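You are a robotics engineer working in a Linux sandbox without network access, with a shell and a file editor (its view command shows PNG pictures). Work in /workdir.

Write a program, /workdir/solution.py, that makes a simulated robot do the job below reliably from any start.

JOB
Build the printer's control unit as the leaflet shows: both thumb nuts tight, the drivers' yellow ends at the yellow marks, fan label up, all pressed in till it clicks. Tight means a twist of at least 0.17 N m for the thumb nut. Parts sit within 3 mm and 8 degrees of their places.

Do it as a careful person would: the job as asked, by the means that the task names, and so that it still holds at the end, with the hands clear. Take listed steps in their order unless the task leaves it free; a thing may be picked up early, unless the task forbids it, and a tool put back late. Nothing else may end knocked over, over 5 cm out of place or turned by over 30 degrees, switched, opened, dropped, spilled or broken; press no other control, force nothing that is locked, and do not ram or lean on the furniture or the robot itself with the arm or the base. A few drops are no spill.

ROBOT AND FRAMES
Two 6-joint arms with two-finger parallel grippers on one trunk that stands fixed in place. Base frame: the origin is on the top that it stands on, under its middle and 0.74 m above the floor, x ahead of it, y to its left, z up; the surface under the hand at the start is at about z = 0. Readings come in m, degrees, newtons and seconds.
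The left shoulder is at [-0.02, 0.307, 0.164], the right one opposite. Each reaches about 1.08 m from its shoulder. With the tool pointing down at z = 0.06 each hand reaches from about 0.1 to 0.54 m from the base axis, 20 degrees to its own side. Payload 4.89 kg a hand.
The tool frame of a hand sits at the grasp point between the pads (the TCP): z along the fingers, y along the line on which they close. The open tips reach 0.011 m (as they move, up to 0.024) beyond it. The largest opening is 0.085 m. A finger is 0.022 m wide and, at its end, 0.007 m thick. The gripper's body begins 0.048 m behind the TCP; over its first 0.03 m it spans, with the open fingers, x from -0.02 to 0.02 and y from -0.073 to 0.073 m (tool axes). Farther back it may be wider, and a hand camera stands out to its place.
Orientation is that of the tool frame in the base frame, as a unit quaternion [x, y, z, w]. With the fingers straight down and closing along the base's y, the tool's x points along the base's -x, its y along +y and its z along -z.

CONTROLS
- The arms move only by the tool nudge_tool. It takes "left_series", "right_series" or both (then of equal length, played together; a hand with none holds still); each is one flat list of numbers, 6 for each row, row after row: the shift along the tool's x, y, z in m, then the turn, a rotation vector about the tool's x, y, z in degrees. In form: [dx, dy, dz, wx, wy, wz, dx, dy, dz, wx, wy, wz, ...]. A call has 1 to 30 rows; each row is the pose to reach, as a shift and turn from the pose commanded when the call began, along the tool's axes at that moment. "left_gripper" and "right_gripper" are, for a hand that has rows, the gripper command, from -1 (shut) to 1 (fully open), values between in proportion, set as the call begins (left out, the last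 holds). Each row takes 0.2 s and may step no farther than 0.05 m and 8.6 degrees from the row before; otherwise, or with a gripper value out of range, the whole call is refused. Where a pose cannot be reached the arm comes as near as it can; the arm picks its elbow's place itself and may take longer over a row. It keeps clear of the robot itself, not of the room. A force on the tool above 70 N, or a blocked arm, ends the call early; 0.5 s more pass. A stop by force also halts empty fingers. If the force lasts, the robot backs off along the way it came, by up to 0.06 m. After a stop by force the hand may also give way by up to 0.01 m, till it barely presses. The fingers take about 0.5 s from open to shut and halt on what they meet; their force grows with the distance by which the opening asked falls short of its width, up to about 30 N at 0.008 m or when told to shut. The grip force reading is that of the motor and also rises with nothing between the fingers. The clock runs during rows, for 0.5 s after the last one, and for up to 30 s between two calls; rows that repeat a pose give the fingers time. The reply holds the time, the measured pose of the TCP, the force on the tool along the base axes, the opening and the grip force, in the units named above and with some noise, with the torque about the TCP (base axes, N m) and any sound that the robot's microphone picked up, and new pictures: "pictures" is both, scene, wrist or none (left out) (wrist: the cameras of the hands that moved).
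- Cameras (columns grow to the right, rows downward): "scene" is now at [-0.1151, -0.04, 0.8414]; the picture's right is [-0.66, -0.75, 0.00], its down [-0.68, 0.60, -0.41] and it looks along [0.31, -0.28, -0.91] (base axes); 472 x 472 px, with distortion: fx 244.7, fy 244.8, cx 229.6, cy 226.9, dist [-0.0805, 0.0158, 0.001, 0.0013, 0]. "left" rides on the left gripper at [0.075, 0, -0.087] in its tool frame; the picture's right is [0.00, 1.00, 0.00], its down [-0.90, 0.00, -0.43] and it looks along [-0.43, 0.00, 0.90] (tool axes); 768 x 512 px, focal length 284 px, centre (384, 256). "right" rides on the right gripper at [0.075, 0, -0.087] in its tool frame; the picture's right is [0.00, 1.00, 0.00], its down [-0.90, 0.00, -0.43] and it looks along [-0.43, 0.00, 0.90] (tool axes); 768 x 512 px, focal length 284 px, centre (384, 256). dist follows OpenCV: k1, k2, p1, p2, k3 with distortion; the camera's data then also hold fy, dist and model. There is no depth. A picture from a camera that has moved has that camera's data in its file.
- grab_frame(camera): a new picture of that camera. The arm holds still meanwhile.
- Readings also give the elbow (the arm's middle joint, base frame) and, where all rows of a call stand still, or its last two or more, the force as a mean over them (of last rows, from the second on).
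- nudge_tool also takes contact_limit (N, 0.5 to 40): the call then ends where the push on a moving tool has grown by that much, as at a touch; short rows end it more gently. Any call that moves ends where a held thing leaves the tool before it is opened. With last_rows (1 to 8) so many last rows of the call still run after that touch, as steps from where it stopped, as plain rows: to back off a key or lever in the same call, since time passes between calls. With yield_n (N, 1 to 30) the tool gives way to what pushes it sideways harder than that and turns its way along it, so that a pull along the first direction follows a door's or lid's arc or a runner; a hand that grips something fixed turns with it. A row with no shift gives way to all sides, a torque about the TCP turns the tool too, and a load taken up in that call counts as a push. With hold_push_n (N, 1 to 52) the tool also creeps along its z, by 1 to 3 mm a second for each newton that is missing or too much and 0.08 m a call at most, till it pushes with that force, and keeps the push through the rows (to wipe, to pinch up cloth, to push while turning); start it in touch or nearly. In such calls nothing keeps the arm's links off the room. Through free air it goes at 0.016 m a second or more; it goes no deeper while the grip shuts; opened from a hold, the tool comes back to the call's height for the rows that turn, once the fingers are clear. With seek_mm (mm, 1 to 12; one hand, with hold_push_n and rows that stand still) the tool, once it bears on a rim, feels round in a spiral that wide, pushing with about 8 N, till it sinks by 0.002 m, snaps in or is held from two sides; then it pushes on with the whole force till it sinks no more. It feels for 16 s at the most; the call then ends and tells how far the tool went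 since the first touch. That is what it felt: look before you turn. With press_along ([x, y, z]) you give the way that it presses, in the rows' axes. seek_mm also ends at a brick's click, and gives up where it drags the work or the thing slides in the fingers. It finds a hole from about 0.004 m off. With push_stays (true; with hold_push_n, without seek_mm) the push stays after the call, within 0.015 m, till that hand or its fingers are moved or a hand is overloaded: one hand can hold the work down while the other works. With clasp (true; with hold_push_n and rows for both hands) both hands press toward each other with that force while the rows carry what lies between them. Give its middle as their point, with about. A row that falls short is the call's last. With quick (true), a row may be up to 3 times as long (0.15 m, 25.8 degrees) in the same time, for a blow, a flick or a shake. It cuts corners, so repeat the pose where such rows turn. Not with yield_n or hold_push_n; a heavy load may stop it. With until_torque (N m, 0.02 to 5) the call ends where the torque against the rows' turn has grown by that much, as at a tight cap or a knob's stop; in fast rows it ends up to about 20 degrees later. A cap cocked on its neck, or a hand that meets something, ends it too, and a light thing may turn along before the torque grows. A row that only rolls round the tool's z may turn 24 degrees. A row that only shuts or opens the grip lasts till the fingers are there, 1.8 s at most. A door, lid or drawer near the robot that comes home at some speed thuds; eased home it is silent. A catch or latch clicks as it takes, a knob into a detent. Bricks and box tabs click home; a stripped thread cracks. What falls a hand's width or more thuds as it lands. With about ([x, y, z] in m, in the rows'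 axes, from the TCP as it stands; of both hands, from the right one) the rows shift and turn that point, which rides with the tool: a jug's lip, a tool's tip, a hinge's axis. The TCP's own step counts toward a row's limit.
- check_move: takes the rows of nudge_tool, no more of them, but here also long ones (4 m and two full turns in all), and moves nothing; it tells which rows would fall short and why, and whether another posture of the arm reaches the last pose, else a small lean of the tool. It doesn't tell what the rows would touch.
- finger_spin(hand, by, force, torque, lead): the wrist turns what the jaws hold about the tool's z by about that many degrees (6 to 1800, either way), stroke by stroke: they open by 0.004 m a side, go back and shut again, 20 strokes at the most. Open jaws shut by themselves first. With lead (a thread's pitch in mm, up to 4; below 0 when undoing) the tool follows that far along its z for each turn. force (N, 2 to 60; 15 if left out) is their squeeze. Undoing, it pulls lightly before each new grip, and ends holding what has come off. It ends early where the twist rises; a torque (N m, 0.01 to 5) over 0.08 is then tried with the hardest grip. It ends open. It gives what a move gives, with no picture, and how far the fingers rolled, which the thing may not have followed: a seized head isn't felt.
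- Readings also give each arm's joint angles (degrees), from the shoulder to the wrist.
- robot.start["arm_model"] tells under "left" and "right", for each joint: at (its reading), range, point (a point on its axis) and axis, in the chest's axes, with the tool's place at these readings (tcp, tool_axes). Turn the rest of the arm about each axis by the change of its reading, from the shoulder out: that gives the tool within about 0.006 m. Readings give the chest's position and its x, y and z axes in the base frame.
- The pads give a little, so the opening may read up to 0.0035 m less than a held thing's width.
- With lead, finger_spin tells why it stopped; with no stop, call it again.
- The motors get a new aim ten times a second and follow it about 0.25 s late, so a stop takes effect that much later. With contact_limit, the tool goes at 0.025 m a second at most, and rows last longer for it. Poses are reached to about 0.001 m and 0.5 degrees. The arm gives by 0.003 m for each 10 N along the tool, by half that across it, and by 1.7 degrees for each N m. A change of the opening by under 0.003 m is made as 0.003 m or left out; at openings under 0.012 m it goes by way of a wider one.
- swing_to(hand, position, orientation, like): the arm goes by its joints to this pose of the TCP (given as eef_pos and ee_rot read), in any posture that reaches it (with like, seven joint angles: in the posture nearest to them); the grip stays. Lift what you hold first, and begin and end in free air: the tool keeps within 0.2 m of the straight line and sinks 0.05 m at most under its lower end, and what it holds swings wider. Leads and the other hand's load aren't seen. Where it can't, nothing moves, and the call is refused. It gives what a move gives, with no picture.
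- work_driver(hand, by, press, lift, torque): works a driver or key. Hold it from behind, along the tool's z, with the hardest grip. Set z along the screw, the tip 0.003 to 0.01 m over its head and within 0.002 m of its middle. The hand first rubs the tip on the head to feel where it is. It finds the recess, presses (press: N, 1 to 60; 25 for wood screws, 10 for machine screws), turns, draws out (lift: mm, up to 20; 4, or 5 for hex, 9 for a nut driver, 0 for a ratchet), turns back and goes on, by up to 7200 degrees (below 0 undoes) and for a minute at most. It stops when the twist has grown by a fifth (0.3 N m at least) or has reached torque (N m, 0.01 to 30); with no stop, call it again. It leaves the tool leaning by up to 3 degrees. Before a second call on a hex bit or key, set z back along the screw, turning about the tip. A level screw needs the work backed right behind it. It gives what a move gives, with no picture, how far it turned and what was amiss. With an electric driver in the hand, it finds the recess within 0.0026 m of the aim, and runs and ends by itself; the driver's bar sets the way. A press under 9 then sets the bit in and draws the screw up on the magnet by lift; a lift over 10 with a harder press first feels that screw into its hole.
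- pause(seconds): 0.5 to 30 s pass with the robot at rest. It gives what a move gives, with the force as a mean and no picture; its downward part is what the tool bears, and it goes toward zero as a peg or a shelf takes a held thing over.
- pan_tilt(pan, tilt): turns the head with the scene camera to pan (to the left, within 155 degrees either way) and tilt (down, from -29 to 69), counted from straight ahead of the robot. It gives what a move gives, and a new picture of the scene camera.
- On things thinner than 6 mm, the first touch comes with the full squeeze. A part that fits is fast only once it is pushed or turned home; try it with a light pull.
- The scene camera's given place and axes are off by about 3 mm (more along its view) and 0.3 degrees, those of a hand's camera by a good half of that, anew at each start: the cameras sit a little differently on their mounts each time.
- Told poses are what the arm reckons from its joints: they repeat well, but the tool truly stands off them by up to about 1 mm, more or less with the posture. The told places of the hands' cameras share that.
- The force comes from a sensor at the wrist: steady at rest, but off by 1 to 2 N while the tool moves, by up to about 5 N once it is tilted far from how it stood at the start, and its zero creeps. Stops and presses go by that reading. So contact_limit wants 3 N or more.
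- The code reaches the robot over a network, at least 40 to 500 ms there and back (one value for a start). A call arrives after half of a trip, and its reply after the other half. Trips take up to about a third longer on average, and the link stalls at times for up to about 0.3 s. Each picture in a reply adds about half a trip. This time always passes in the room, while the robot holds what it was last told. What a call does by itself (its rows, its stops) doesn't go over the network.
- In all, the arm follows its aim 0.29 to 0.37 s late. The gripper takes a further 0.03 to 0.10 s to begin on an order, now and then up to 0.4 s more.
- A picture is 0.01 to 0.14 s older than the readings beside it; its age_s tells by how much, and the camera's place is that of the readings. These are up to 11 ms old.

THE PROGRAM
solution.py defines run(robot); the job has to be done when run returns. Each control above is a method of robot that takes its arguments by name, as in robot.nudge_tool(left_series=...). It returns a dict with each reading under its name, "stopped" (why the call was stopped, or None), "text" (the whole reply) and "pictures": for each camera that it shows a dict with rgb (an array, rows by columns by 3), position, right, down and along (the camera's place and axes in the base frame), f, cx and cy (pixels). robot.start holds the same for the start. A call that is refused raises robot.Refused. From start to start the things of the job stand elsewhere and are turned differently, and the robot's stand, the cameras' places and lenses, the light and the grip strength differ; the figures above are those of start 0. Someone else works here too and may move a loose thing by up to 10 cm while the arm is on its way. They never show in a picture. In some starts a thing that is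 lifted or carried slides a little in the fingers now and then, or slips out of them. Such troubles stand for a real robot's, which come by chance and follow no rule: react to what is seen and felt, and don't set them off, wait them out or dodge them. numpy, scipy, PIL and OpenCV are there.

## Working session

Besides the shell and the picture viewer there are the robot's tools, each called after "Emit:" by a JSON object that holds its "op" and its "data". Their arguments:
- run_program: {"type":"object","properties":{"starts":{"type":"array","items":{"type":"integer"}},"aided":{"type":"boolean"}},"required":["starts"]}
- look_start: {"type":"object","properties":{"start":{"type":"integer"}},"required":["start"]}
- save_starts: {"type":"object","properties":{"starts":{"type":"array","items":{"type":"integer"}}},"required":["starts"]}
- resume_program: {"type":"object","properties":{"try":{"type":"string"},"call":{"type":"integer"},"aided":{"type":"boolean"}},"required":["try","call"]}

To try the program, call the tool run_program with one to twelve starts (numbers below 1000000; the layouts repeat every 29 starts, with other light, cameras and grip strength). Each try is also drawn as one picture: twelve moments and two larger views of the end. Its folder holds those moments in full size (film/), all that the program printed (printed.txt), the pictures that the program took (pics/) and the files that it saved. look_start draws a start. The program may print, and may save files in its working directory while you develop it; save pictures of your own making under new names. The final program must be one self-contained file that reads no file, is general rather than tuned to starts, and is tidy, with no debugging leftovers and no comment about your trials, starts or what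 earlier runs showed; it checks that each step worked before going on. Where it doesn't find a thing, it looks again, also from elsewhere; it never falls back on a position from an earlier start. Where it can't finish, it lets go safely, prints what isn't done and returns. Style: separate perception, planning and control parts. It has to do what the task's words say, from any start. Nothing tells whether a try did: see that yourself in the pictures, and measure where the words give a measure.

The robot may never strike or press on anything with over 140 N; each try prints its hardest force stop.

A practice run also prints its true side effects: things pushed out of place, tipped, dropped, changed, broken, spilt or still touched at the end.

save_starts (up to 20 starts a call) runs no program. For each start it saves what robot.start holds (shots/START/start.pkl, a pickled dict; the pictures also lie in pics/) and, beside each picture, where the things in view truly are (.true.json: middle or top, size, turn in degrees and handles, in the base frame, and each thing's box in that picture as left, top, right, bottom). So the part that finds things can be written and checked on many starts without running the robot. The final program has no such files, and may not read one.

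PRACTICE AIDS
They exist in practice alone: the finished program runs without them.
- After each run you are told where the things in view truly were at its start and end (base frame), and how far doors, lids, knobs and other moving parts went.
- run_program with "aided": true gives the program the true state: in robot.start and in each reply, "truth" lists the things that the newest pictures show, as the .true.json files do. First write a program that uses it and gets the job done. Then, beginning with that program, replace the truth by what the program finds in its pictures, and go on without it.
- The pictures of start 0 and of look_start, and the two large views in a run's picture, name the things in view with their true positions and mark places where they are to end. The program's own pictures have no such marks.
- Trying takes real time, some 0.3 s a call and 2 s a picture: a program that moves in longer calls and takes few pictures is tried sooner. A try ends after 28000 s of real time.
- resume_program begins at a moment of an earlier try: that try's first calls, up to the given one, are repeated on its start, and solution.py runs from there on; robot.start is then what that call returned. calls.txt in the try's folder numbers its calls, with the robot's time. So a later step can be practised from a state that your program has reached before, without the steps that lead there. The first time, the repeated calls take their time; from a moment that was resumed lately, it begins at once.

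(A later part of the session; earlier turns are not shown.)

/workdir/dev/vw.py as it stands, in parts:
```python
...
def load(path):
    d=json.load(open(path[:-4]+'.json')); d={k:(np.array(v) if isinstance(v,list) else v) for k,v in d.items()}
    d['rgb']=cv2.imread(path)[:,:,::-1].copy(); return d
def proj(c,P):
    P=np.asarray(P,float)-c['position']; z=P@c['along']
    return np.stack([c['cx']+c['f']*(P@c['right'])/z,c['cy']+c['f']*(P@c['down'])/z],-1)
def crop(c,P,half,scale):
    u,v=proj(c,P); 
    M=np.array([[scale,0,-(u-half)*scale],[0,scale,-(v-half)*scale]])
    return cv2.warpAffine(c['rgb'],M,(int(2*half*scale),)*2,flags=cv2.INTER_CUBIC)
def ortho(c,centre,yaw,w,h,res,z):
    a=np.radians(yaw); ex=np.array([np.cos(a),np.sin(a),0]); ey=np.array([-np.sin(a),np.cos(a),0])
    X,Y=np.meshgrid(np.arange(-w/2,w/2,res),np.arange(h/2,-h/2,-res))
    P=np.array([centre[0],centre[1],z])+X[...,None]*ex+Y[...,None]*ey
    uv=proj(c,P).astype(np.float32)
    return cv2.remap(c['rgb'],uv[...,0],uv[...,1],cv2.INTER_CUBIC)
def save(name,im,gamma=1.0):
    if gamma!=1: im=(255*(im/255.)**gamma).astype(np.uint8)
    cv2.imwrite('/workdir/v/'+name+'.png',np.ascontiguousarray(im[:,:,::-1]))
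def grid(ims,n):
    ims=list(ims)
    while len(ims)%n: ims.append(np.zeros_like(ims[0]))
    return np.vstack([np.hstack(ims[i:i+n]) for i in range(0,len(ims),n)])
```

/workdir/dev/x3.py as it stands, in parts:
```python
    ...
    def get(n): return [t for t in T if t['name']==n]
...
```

Emit:
{"op": "run_program", "data": {"starts": [1,3,5], "aided": true}}

```text
start 1: the program ran to its end; ended at 77 s after 29 calls; force stops 0; side effects: none; picture: runs/006_start1/film.png
truly, at the start (base frame, m): controller chassis middle [0.269, -0.082, 0.02], turned 83.0 degrees; control board middle [0.181, 0.228, 0.014], turned -46.0 degrees; stepper driver middle [0.259, -0.309, 0.007], turned 11.0 degrees; terminal block middle [0.347, -0.331, 0.007], turned -153.0 degrees; terminal block middle [0.147, -0.134, 0.007], turned -85.0 degrees; terminal block middle [0.144, -0.235, 0.007], turned 144.0 degrees; blade fuse middle [0.317, 0.224, 0.003], turned -33.0 degrees; blade fuse middle [0.436, -0.116, 0.003], turned 83.0 degrees; relay middle [0.323, 0.306, 0.008], turned -148.0 degrees; radio module middle [0.436, 0.198, 0.009], turned 42.0 degrees; thumb nut middle [0.445, -0.057, 0.009], turned 121.0 degrees; thumb nut middle [0.42, 0.011, 0.009], turned 34.0 degrees; fan bridge middle [0.512, -0.331, 0.026], turned 85.0 degrees; board fan middle [0.441, -0.208, 0.008], turned 55.0 degrees; control unit leaflet middle [0.595, -0.048, 0.133], turned -90.0 degrees; fuse stand middle [0.353, 0.131, 0.006], turned -90.0 degrees
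truly, at the end (base frame, m): controller chassis middle [0.269, -0.082, 0.02], turned 83.0 degrees; control board middle [0.181, 0.228, 0.014], turned -46.0 degrees; stepper driver middle [0.138, -0.321, 0.007], turned -110.0 degrees; stepper driver middle [0.259, -0.309, 0.007], turned 11.0 degrees; stepper driver middle [0.311, -0.431, 0.007], turned 39.0 degrees; terminal block middle [0.347, -0.331, 0.007], turned -153.0 degrees; terminal block middle [0.147, -0.134, 0.007], turned -85.0 degrees; terminal block middle [0.144, -0.235, 0.007], turned 144.0 degrees; blade fuse middle [0.317, 0.224, 0.003], turned -33.0 degrees; blade fuse middle [0.436, -0.116, 0.003], turned 83.0 degrees; relay middle [0.323, 0.306, 0.008], turned -148.0 degrees; radio module middle [0.436, 0.198, 0.009], turned 42.0 degrees; thumb nut middle [0.445, -0.057, 0.009], turned 121.0 degrees; thumb nut middle [0.42, 0.011, 0.009], turned 34.0 degrees; fan bridge middle [0.512, -0.331, 0.026], turned 85.0 degrees; board fan middle [0.441, -0.208, 0.008], turned 55.0 degrees
wall 2.55 clock 43.0 ['right']
jmove right [ 0.4525 -0.044   0.045 ] err [ 0.0001 -0.0002 -0.0001] 0.11 None [29.4, 20.4, 0.0, 114.3, 134.6, 89.8, -30.5] t 43.0
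PIC thumb nut 60 True
    nudge_tool wall 1.71 clock 45.7 []
jmove right [ 0.425 -0.057  0.12 ] err [0.     0.0004 0.0001] 0.11 None [29.8, 9.9, 0.0, 114.4, 124.3, 90.0, 29.8] t 45.7
    nudge_tool wall 2.13 clock 48.1 []
jmove right [ 0.492 -0.331  0.12 ] err [-0.0002 -0.0002 -0.0002] 0.16 None [-6.1, 0.0, 0.0, 125.4, 125.5, 89.9, -6.2] t 48.1
    nudge_tool wall 4.69 clock 51.5 ['right']
jmove right [ 0.512 -0.346  0.09 ] err [-0.0004 -0.0005  0.0001] 0.41 None [-7.8, 5.4, 0.0, 125.1, 130.4, 90.0, 82.5] t 51.5
PIC fan bridge -90 True
    nudge_tool wall 3.89 clock 55.0 ['right']
jmove right [ 0.527 -0.331  0.09 ] err [0.0008 0.0001 0.0001] 0.43 None [-5.4, 7.8, 0.0, 122.3, 130.1, 90.2, -5.7] t 55.0
PIC fan bridge 0 True
    nudge_tool wall 3.01 clock 58.5 ['right']
jmove right [ 0.512 -0.316  0.09 ] err [-0.0008  0.001   0.    ] 0.52 None [-3.7, 6.0, 0.0, 124.6, 130.9, 90.0, -93.3] t 58.5
PIC fan bridge 90 True
    nudge_tool wall 2.43 clock 61.1 ['right']
jmove right [ 0.499  -0.3235  0.09  ] err [ 0.0007 -0.0007 -0.0004] 0.38 None [-5.1, 4.4, 0.0, 126.3, 130.6, 89.8, -155.4] t 61.1
PIC fan bridge 150 True
    nudge_tool wall 3.80 clock 66.2 []
jmove right [ 0.492 -0.331  0.12 ] err [-0.0004 -0.0003  0.0001] 0.32 None [-5.9, 0.1, 0.0, 125.3, 125.4, 90.2, -5.7] t 66.2
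    nudge_tool wall 3.07 clock 68.6 ['right']
jmove right [ 0.495 -0.178  0.06 ] err [-0.0004  0.0003  0.0007] 0.12 None [20.5, 25.3, 0.0, 143.3, 211.8, 104.3, 14.7] t 68.6
    nudge_tool wall 2.39 clock 70.5 ['right']
jmove right [ 0.495 -0.048  0.06 ] err [0.0002 0.     0.0001] 0.26 None [37.4, 29.8, 0.0, 128.3, 196.7, 115.3, 28.6] t 70.5
    nudge_tool wall 1.85 clock 72.1 ['right']
jmove right [0.495 0.082 0.06 ] err [-0.0005  0.0002 -0.0004] 0.35 None [48.6, 36.6, 0.0, 110.2, 180.0, 121.9, 39.0] t 72.1
    nudge_tool wall 1.83 clock 73.6 ['right']
jmove right [0.535 0.082 0.13 ] err [0.0001 0.0001 0.    ] 0.21 None [45.7, 31.2, 0.0, 105.4, 171.7, 120.6, 35.9] t 73.6
    nudge_tool wall 2.31 clock 75.4 ['right']
jmove right [ 0.535 -0.048  0.13 ] err [0.0005 0.0003 0.0005] 0.33 None [34.6, 21.9, 0.0, 122.8, 184.1, 113.7, 25.7] t 75.4
    nudge_tool wall 1.64 clock 77.0 ['right']
jmove right [ 0.535 -0.148  0.13 ] err [ 0.0001 -0.0001 -0.0004] 0.26 None [22.6, 15.9, 0.0, 134.2, 192.8, 105.7, 16.1] t 77.0
wall1 1798163518.8824701

start 3: the program ran to its end; ended at 83 s after 29 calls; force stops 0; side effects: none; picture: runs/006_start3/film.png
truly, at the start (base frame, m): controller chassis middle [0.327, -0.132, 0.02], turned -92.0 degrees; control board middle [0.22, 0.215, 0.014], turned 132.0 degrees; stepper driver middle [0.343, -0.348, 0.007], turned -94.0 degrees; stepper driver middle [0.371, -0.386, 0.012], turned -113.0 degrees; terminal block middle [0.342, -0.471, 0.007], turned 67.0 degrees; terminal block middle [0.433, -0.461, 0.007], turned 39.0 degrees; blade fuse middle [0.455, -0.245, 0.003], turned 110.0 degrees; relay middle [0.274, 0.086, 0.008], turned -128.0 degrees; radio module middle [0.16, -0.068, 0.009], turned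 68.0 degrees; thumb nut middle [0.501, -0.106, 0.009], turned 21.0 degrees; thumb nut middle [0.507, 0.1, 0.009], turned 140.0 degrees; fan bridge middle [0.527, -0.407, 0.026], turned 163.0 degrees; board fan middle [0.464, -0.175, 0.008], turned -81.0 degrees; control unit leaflet middle [0.647, -0.1, 0.133], turned -91.0 degrees; fuse stand middle [0.403, 0.081, 0.006], turned -90.0 degrees
truly, at the end (base frame, m): controller chassis middle [0.327, -0.132, 0.02], turned -92.0 degrees; control board middle [0.22, 0.215, 0.014], turned 132.0 degrees; stepper driver middle [0.234, -0.341, 0.007], turned -5.0 degrees; stepper driver middle [0.343, -0.348, 0.007], turned -94.0 degrees; stepper driver middle [0.371, -0.386, 0.012], turned -113.0 degrees; terminal block middle [0.291, -0.342, 0.007], turned 92.0 degrees; terminal block middle [0.433, -0.461, 0.007], turned 39.0 degrees; blade fuse middle [0.455, -0.245, 0.003], turned 110.0 degrees; relay middle [0.274, 0.086, 0.008], turned -128.0 degrees; radio module middle [0.16, -0.068, 0.009], turned 68.0 degrees; thumb nut middle [0.493, 0.002, 0.009], turned 23.0 degrees; thumb nut middle [0.507, 0.1, 0.009], turned 140.0 degrees; fan bridge middle [0.512, -0.081, 0.026], turned 3.0 degrees; board fan middle [0.459, -0.136, 0.008], turned -14.0 degrees; control unit leaflet middle [0.642, 0.068, 0.133], turned -93.0 degrees; planet gear middle [0.353, 0.386, 0.01], turned -68.0 degrees
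3.62 clock 47.1 ['right']
jmove right [ 0.5085 -0.093   0.045 ] err [0.0003 0.     0.0002] 0.19 None [22.0, 21.5, 0.0, 112.5, 134.2, 89.8, -38.0] t 47.1
PIC thumb nut 60 True
    nudge_tool wall 2.41 clock 49.9 []
jmove right [ 0.481 -0.106  0.12 ] err [-0.0009 -0.0003 -0.0004] 0.32 None [22.1, 11.1, 0.0, 112.9, 124.2, 90.3, 22.1] t 49.9
    nudge_tool wall 2.26 clock 52.7 []
jmove right [ 0.507 -0.407  0.12 ] err [ 0.0008  0.0008 -0.0005] 0.38 None [-15.8, 1.1, 0.0, 124.3, 125.2, 89.7, -15.9] t 52.7
    nudge_tool wall 2.93 clock 56.2 ['right']
jmove right [ 0.527 -0.422  0.09 ] err [ 0.0006 -0.0002 -0.0002] 0.2 None [-16.9, 6.7, 0.0, 123.7, 130.3, 90.0, 73.3] t 56.2
PIC fan bridge -90 True
    nudge_tool wall 3.68 clock 59.8 ['right']
jmove right [ 0.542 -0.407  0.09 ] err [-0.0005 -0.0004 -0.0005] 0.28 None [-14.6, 8.6, 0.0, 121.6, 130.1, 90.2, -14.5] t 59.8
PIC fan bridge 0 True
    nudge_tool wall 3.09 clock 63.4 ['right']
jmove right [ 0.527 -0.392  0.09 ] err [0.0003 0.0002 0.0002] 0.23 None [-13.2, 6.6, 0.0, 123.8, 130.6, 90.0, -103.4] t 63.4
PIC fan bridge 90 True
    nudge_tool wall 2.44 clock 66.2 ['right']
jmove right [ 0.514  -0.3995  0.09  ] err [-0.0004 -0.0001  0.    ] 0.37 None [-14.7, 4.9, 0.0, 125.8, 130.7, 89.7, -164.9] t 66.2
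PIC fan bridge 150 True
    nudge_tool wall 4.21 clock 71.4 []
jmove right [ 0.507 -0.407  0.12 ] err [0.0005 0.0001 0.0005] 0.36 None [-15.6, 1.0, 0.0, 124.3, 125.4, 90.3, -15.6] t 71.4
    nudge_tool wall 3.20 clock 73.8 ['right']
jmove right [ 0.547 -0.23   0.06 ] err [-0.0006 -0.0001 -0.0002] 0.24 None [9.8, 26.5, 0.0, 141.4, 212.3, 97.0, 7.1] t 73.8
    nudge_tool wall 3.55 clock 75.8 ['right']
jmove right [ 0.547 -0.1    0.06 ] err [0.0004 0.0003 0.    ] 0.14 None [28.0, 30.2, 0.0, 128.7, 200.3, 109.3, 20.5] t 75.8
    nudge_tool wall 3.00 clock 77.8 ['right']
jmove right [0.547 0.03  0.06 ] err [-0.0002 -0.0002  0.0003] 0.14 None [40.8, 36.1, 0.0, 112.7, 185.9, 117.4, 31.4] t 77.8
    nudge_tool wall 2.15 clock 79.4 ['right']
jmove right [0.587 0.03  0.13 ] err [0.0003 0.0003 0.0004] 0.36 None [38.2, 30.6, 0.0, 107.1, 175.7, 116.2, 29.4] t 79.4
    nudge_tool wall 2.24 clock 81.2 ['right']
jmove right [ 0.587 -0.1    0.13 ] err [ 0.0004 -0.0001 -0.0007] 0.37 None [25.6, 22.6, 0.0, 123.0, 187.9, 107.6, 18.5] t 81.2
    nudge_tool wall 2.08 clock 83.0 ['right']
jmove right [ 0.587 -0.2    0.13 ] err [ 0.0001 -0.0002 -0.0002] 0.21 None [12.9, 17.4, 0.0, 132.4, 194.3, 98.9, 9.0] t 83.0
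wall1 1798163527.0097601

start 5: the program ran to its end; ended at 65 s after 24 calls; force stops 0; side effects: none; picture: runs/006_start5/film.png
truly, at the start (base frame, m): controller chassis middle [0.273, -0.094, 0.02], turned -90.0 degrees; control board middle [0.131, 0.222, 0.014], turned -104.0 degrees; stepper driver middle [0.129, -0.262, 0.007], turned 3.0 degrees; stepper driver middle [0.16, -0.204, 0.007], turned 148.0 degrees; terminal block middle [0.12, -0.14, 0.007], turned 32.0 degrees; terminal block middle [0.404, -0.253, 0.007], turned -175.0 degrees; blade fuse middle [0.33, 0.247, 0.003], turned -95.0 degrees; relay middle [0.143, 0.043, 0.008], turned 72.0 degrees; radio module middle [0.445, 0.242, 0.009], turned 131.0 degrees; thumb nut middle [0.39, -0.063, 0.009], turned -42.0 degrees; thumb nut middle [0.432, 0.034, 0.009], turned -109.0 degrees; fan bridge middle [0.401, -0.366, 0.026], turned -50.0 degrees; board fan middle [0.428, -0.148, 0.008], turned -69.0 degrees; control unit leaflet middle [0.596, -0.168, 0.133], turned -90.0 degrees; fuse stand middle [0.353, 0.131, 0.006], turned -90.0 degrees
truly, at the end (base frame, m): controller chassis middle [0.273, -0.094, 0.02], turned -90.0 degrees; control board middle [0.131, 0.222, 0.014], turned -104.0 degrees; stepper driver middle [0.16, -0.204, 0.007], turned 148.0 degrees; stepper driver middle [0.282, -0.306, 0.007], turned 136.0 degrees; stepper driver middle [0.228, -0.347, 0.007], turned -170.0 degrees; terminal block middle [0.177, -0.296, 0.007], turned 18.0 degrees; terminal block middle [0.12, -0.14, 0.007], turned 32.0 degrees; terminal block middle [0.404, -0.253, 0.007], turned -175.0 degrees; blade fuse middle [0.33, 0.247, 0.003], turned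 -95.0 degrees; relay middle [0.143, 0.043, 0.008], turned 72.0 degrees; radio module middle [0.445, 0.242, 0.009], turned 131.0 degrees; thumb nut middle [0.39, -0.063, 0.009], turned -42.0 degrees; thumb nut middle [0.432, 0.034, 0.009], turned -109.0 degrees; fan bridge middle [0.401, -0.366, 0.026], turned -50.0 degrees; board fan middle [0.428, -0.148, 0.008], turned -69.0 degrees; control unit leaflet middle [0.596, -0.168, 0.133], turned -90.0 degrees
right']
jmove right [ 0.3975 -0.05    0.045 ] err [-0.0001 -0.0002  0.    ] 0.19 None [32.2, 15.6, 0.0, 121.3, 137.1, 90.1, -27.7] t 29.0
PIC thumb nut 60 True
    nudge_tool wall 1.46 clock 31.8 []
jmove right [ 0.37  -0.063  0.12 ] err [ 0.0003 -0.0008  0.0001] 0.38 None [32.3, 4.3, 0.0, 120.8, 125.2, 89.7, 32.2] t 31.8
    nudge_tool wall 1.29 clock 34.6 []
jmove right [ 0.381 -0.366  0.12 ] err [-0.002   0.0002  0.0009] 0.54 None [-14.6, -19.5, 0.0, 140.6, 121.3, 90.3, -14.3] t 34.6
    nudge_tool wall 2.31 clock 38.1 ['right']
jmove right [ 0.401 -0.381  0.09 ] err [0.0011 0.0001 0.    ] 0.5 None [-16.4, -11.6, 0.0, 140.7, 128.7, 89.9, 73.4] t 38.1
PIC fan bridge -90 True
    nudge_tool wall 2.83 clock 41.7 ['right']
jmove right [ 0.416 -0.366  0.09 ] err [-0.0003  0.0001  0.0007] 0.16 None [-13.2, -9.1, 0.0, 138.9, 129.8, 89.9, -13.4] t 41.7
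PIC fan bridge 0 True
    nudge_tool wall 3.25 clock 45.3 ['right']
jmove right [ 0.401 -0.351  0.09 ] err [-0.0005 -0.0004 -0.0004] 0.44 None [-11.3, -11.3, 0.0, 140.9, 129.9, 90.0, -101.1] t 45.3
PIC fan bridge 90 True
    nudge_tool wall 3.95 clock 48.1 ['right']
jmove right [ 0.388  -0.3585  0.09  ] err [0.0002 0.0001 0.0004] 0.46 None [-12.6, -13.5, 0.0, 142.1, 128.6, 90.5, -162.7] t 48.1
PIC fan bridge 150 True
    nudge_tool wall 4.47 clock 53.3 []
jmove right [ 0.381 -0.366  0.12 ] err [ 0.0005  0.0006 -0.0006] 0.2 None [-14.5, -18.7, 0.0, 140.2, 121.4, 90.1, -14.6] t 53.3
    nudge_tool wall 3.04 clock 55.7 ['right']
jmove right [ 0.496 -0.298  0.06 ] err [0.     0.0002 0.0005] 0.24 None [-2.5, 23.7, 0.0, 153.7, 222.3, 88.4, -1.4] t 55.7
    nudge_tool wall 2.51 clock 57.7 ['right']
jmove right [ 0.496 -0.168  0.06 ] err [-0.0009 -0.0001  0.0003] 0.14 None [22.0, 25.6, 0.0, 142.3, 210.6, 105.2, 16.0] t 57.7
    nudge_tool wall 2.36 clock 59.8 ['right']
jmove right [ 0.496 -0.038  0.06 ] err [-0.0005 -0.0003 -0.0002] 0.18 None [38.6, 30.4, 0.0, 127.0, 195.6, 116.3, 29.3] t 59.8
    nudge_tool wall 2.08 clock 61.4 ['right']
jmove right [ 0.536 -0.038  0.13 ] err [0.0008 0.0001 0.0006] 0.12 None [35.5, 22.6, 0.0, 121.5, 183.3, 114.3, 26.7] t 61.4
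    nudge_tool wall 2.60 clock 63.4 ['right']
jmove right [ 0.536 -0.168  0.13 ] err [-0.0003  0.0003 -0.001 ] 0.34 None [19.6, 14.8, 0.0, 136.2, 194.1, 103.4, 14.2] t 63.4
    nudge_tool wall 2.09 clock 65.1 ['right']
jmove right [ 0.536 -0.268  0.13 ] err [ 0.     -0.0003  0.0006] 0.33 None [3.2, 9.7, 0.0, 144.6, 199.5, 92.1, 2.2] t 65.1
wall1 1798163510.5405004
```

```bash
cd /workdir; grep wall[01] runs/*/printed.txt; head -30 runs/*start3/printed.txt | cut -c1-170
```

```text
runs/006_start1/printed.txt:wall0 1798163456.3882387
runs/006_start1/printed.txt:wall1 1798163518.8824701
runs/006_start3/printed.txt:wall0 1798163458.3596363
runs/006_start3/printed.txt:wall1 1798163527.0097601
runs/006_start5/printed.txt:wall0 1798163457.763347
runs/006_start5/printed.txt:wall1 1798163510.5405004
wall0 1798163458.3596363
    nudge_tool wall 1.75 clock 3.4 []
jmove left [0.35 0.3  0.3 ] err [ 0.     -0.0001 -0.0002] 0.11 None [-2.8, -29.3, 0.0, 118.2, 88.9, 90.0, -2.7] t 3.4
    nudge_tool wall 2.07 clock 6.0 ['scene', 'right']
jmove right [ 0.4 -0.3  0.3] err [-0.0006 -0.0012  0.    ] 0.11 None [-2.5, -21.9, 0.0, 114.3, 92.6, 90.0, -2.5] t 6.0
    nudge_tool wall 1.34 clock 8.8 []
jmove right [ 0.322 -0.471  0.12 ] err [0.0002 0.0012 0.0006] 0.11 None [-41.0, -32.4, 0.0, 146.5, 114.2, 89.9, -41.0] t 8.8
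    nudge_tool wall 2.17 clock 12.3 ['right']
jmove right [ 0.342 -0.486  0.04 ] err [-0.001  -0.0004 -0.0001] 0.11 None [-41.0, -14.0, 0.0, 152.7, 138.6, 90.0, 49.0] t 12.3
PIC terminal block -90 True
    nudge_tool wall 2.25 clock 16.0 ['right']
jmove right [ 0.357 -0.471  0.04 ] err [-0.      0.0005 -0.0001] 0.36 None [-35.9, -11.4, 0.0, 151.1, 139.9, 90.2, -35.7] t 16.0
PIC terminal block 0 True
    nudge_tool wall 2.31 clock 19.6 ['right']
jmove right [ 0.342 -0.456  0.04 ] err [ 0.0005 -0.0007 -0.0001] 0.28 None [-35.5, -14.8, 0.0, 153.1, 138.1, 89.9, -125.5] t 19.6
PIC terminal block 90 True
    nudge_tool wall 1.63 clock 23.1 []
jmove right [ 0.322 -0.471  0.12 ] err [-0.0004  0.0001 -0.0002] 0.47 None [-41.3, -32.3, 0.0, 146.6, 114.3, 89.9, -41.7] t 23.1
    nudge_tool wall 1.44 clock 26.2 []
jmove right [ 0.444 -0.175  0.12 ] err [ 0.0011 -0.0003  0.0003] 0.28 None [15.2, 2.1, 0.0, 123.1, 125.2, 89.8, 15.3] t 26.2
    nudge_tool wall 2.21 clock 28.8 ['right']
jmove right [ 0.4715 -0.188   0.045 ] err [-0.     -0.0008  0.    ] 0.15 None [12.9, 12.4, 0.0, 125.8, 138.2, 90.1, 73.1] t 28.8
PIC board fan -60 True
    nudge_tool wall 1.78 clock 31.6 ['right']
jmove right [ 0.479 -0.175  0.045] err [-0.0002  0.0003 -0.0001] 0.26 None [14.3, 14.0, 0.0, 123.6, 137.4, 90.0, 14.1] t 31.6
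PIC board fan 0 True
    nudge_tool wall 1.98 clock 34.5 ['right']
jmove right [ 0.4715 -0.162   0.045 ] err [0.0007 0.     0.0008] 0.19 None [16.1, 14.0, 0.0, 123.5, 137.4, 90.2, -43.7] t 34.5
PIC board fan 60 True
    nudge_tool wall 1.27 clock 37.3 []
```

```bash
cd /workdir; ls runs/006_start1/pics/*.png | sed 's/.*\///' | tr '\n' ' '; python3 - <<'E'
import sys,glob; sys.path.insert(0,'/workdir/dev')
from vw import *
import collections
C=collections.Counter()
for s in range(29):
    th={}
    for c in ['scene','left','right']:
        for t in json.load(open(f'shots/{s}/pics/000_{c}.true.json'))['things']:
            th[(t['name'],tuple(t['centre']))]=t
    for t in th.values(): C[(t['name'],t.get('tilt',-1),tuple(t.get('foot_top_z',[])))]+=1
for k in sorted(C): print(k,C[k])
D='/workdir/runs/006_start1/pics/'
F=sorted(glob.glob(D+'*right.png'))[2:]
ims=[]
for f in F[:3]: ims.append(crop(load(f),[0.347,-0.331,0.007],50,3.6))
F3=sorted(glob.glob('/workdir/runs/006_start3/pics/*right.png'))[2:]
ims.append(crop(load(F3[0]),[0.342,-0.471,0.007],50,3.6))
for f in F[3:5]: ims.append(crop(load(f),[0.441,-0.208,0.008],90,2))
for f in F[6:8]: ims.append(crop(load(f),[0.445,-0.057,0.009],50,3.6))
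for f in F[9:13]: ims.append(crop(load(f),[0.512,-0.331,0.026],180,1))
save('a',grid(ims,4),0.75)
save('b',grid([load(f)['rgb'][:440] for f in F[13:19]],2),0.8)
fs=sorted(glob.glob('/workdir/runs/006_start3/film/*.png'))[-3:]
save('c',np.hstack([cv2.imread(f)[:,:,::-1] for f in fs]))
E
```

```text
000_left.png 000_right.png 000_scene.png 002_right.png 002_scene.png 004_right.png 006_right.png 007_right.png 012_right.png 013_right.png 015_right.png 019_right.png 020_right.png 022_right.png 026_right.png 028_right.png 029_right.png 031_right.png 034_right.png 035_right.png 036_right.png 038_right.png 039_right.png 040_right.png ('blade fuse', 90, (0.0, 0.005)) 47
('board fan', 0, (0.0, 0.015)) 9
('control board', 0, (0.0, 0.028)) 29
('control unit leaflet', 0, (0.0, 0.265)) 5
('controller chassis', 0, (0.0, 0.04)) 29
('fan bridge', 0, (0.0, 0.064)) 3
('fan bridge', 90, (0.0, 0.052)) 14
('fuse stand', 0, (0.0, 0.012)) 4
('orange t-shirt', -1, ()) 1
('radio module', 100, (-0.005, 0.024)) 29
('relay', 90, (0.0, 0.016)) 28
('stepper driver', 0, (0.0, 0.024)) 11
('stepper driver', 97, (-0.002, 0.017)) 111
('terminal block', 90, (0.0, 0.013)) 83
('thumb nut', 0, (0.0, 0.018)) 58
```

View /workdir/v/a.png

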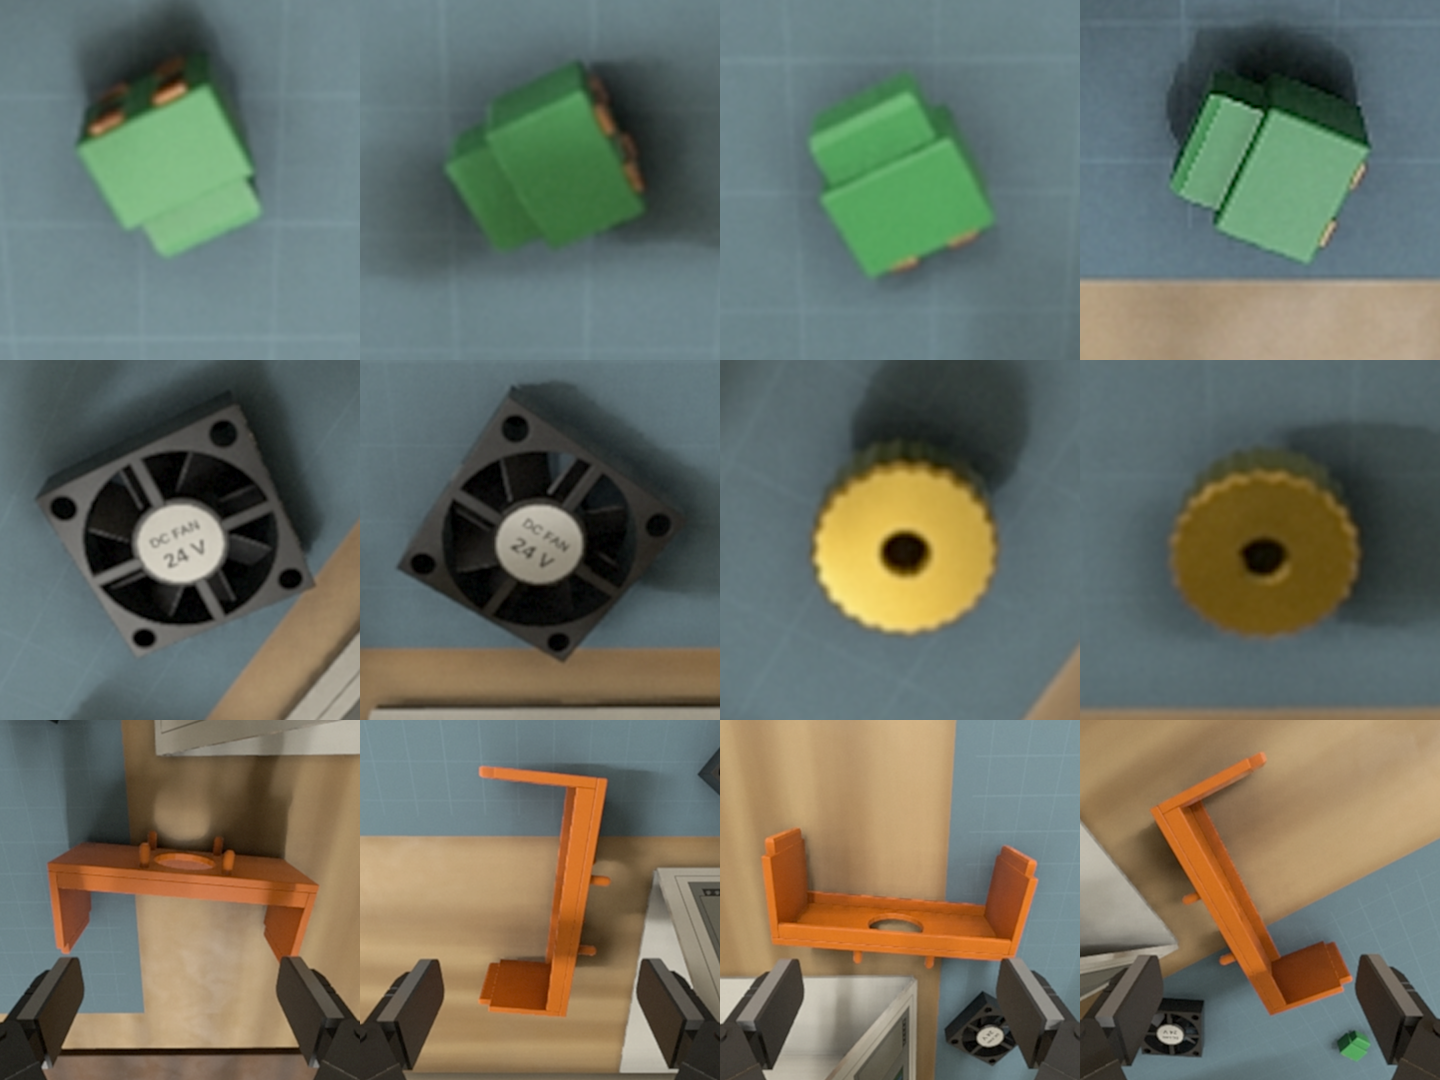

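View /workdir/v/b.png

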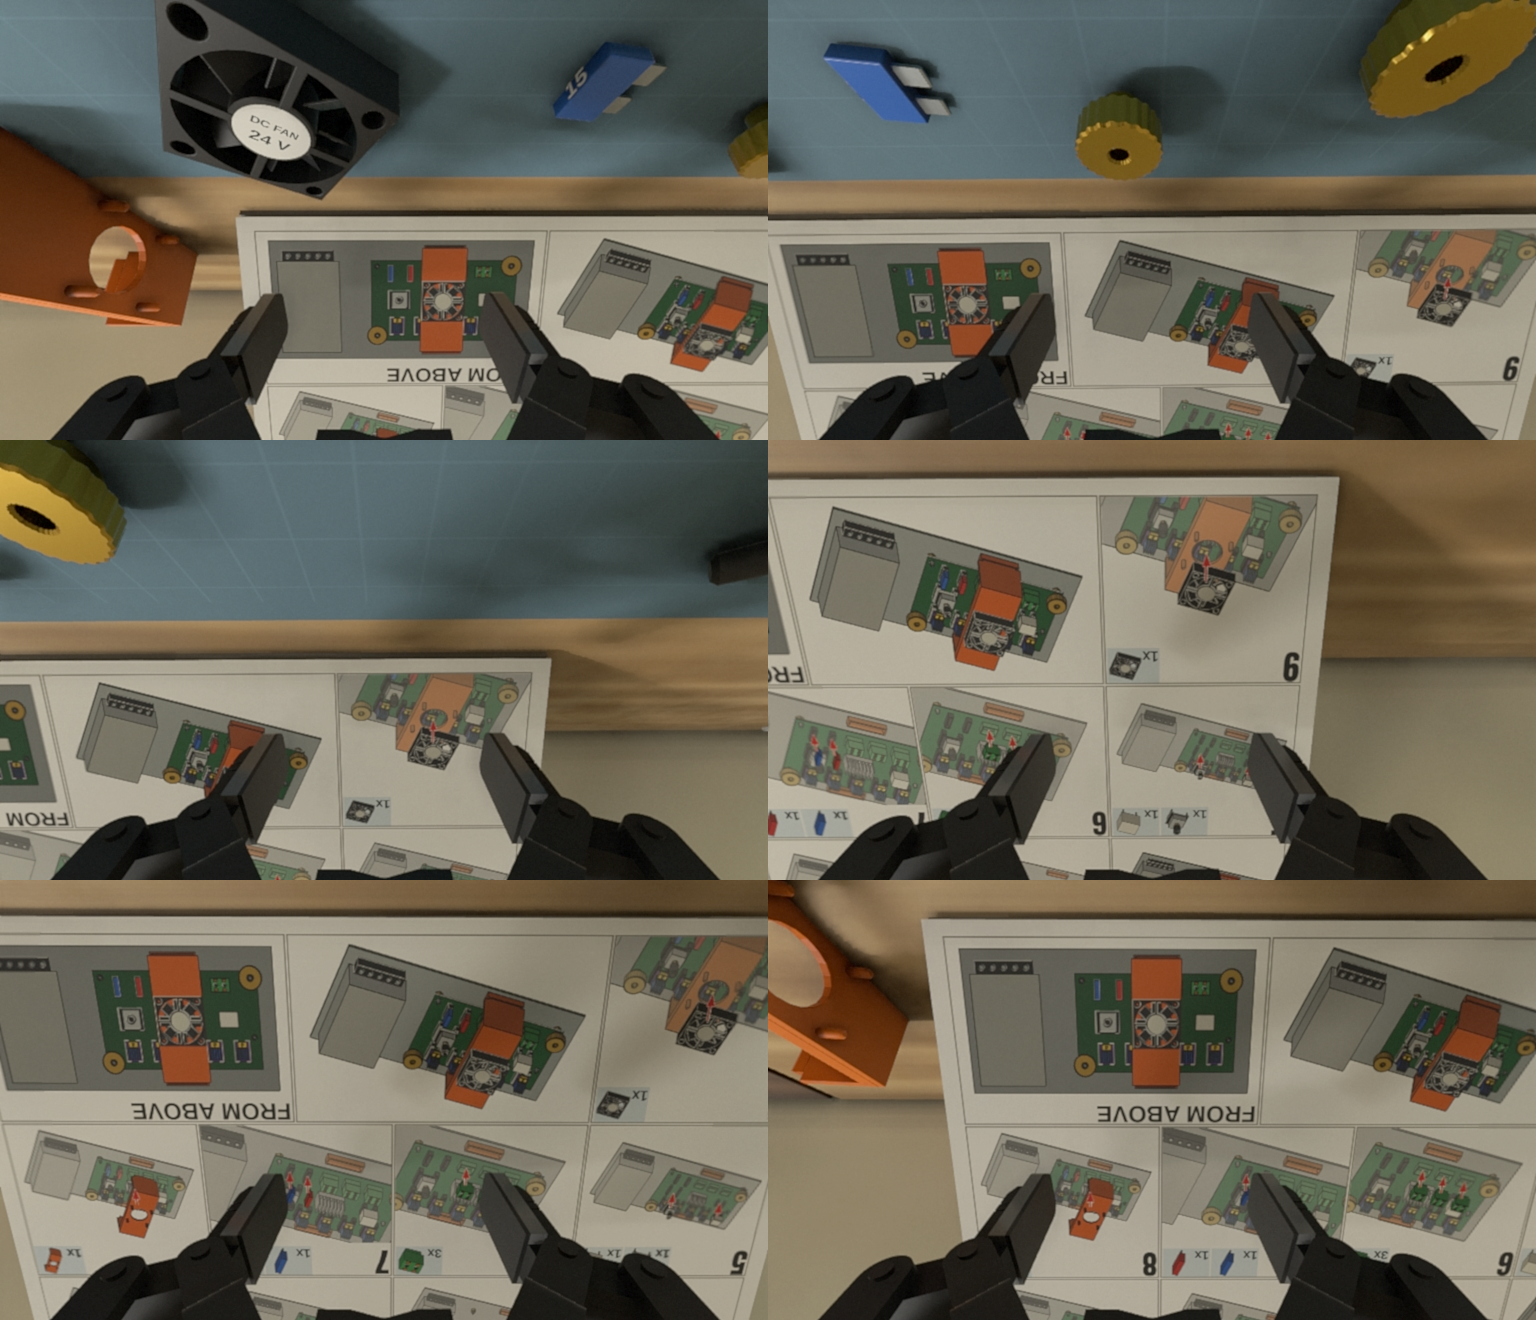

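View /workdir/v/c.png

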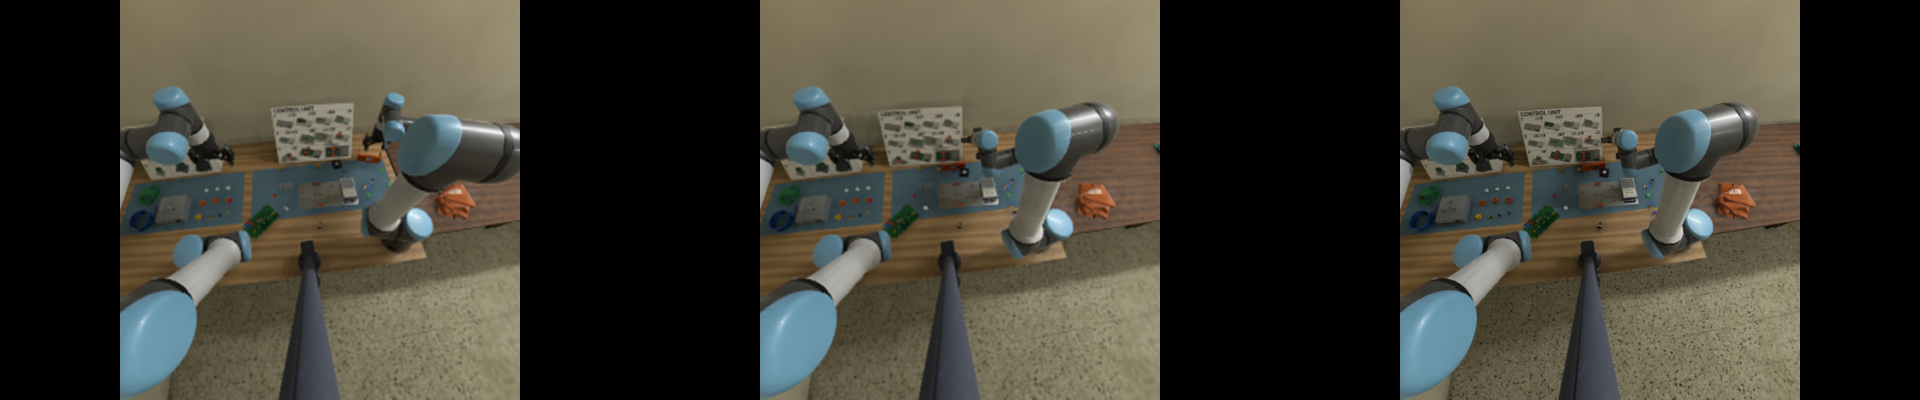

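```bash
cd /workdir; python3 - <<'E'
import sys; sys.path.insert(0,'/workdir/dev')
from vw import *
D='/workdir/runs/005_start1/pics/'
def gridded(im,w,h,res,step=0.01):
    im=im.copy()
    for x in np.arange(-0.2,0.2001,step):
        u=int(round((x+w/2)/res))
        if 0<=u<im.shape[1]:
            im[::6,u]=(255,255,255); cv2.putText(im,'%d'%round(x*1000),(u-10,12),0,0.4,(255,255,0),1)
        v=int(round((h/2-x)/res))
        if 0<=v<im.shape[0]:
            im[v,::6]=(255,255,255); cv2.putText(im,'%d'%round(x*1000),(2,v+4),0,0.4,(255,255,0),1)
    return im
c=load(D+'009_left.png'); print(c['position'],c['right'])
a=gridded(ortho(c,[0.181,0.228],-46,0.19,0.12,0.000125,0.002),0.19,0.12,0.000125)
c=load(D+'050_left.png')
b=gridded(ortho(c,[0.269,-0.082],83,0.38,0.17,0.00025,0.003),0.38,0.17,0.00025,0.02)
save('a',np.vstack([a[:,:1520],b[:,:1520]]),0.75)
E
```

```text
[0.1079 0.2265 0.1481] [-0.126   0.992   0.0016]
```

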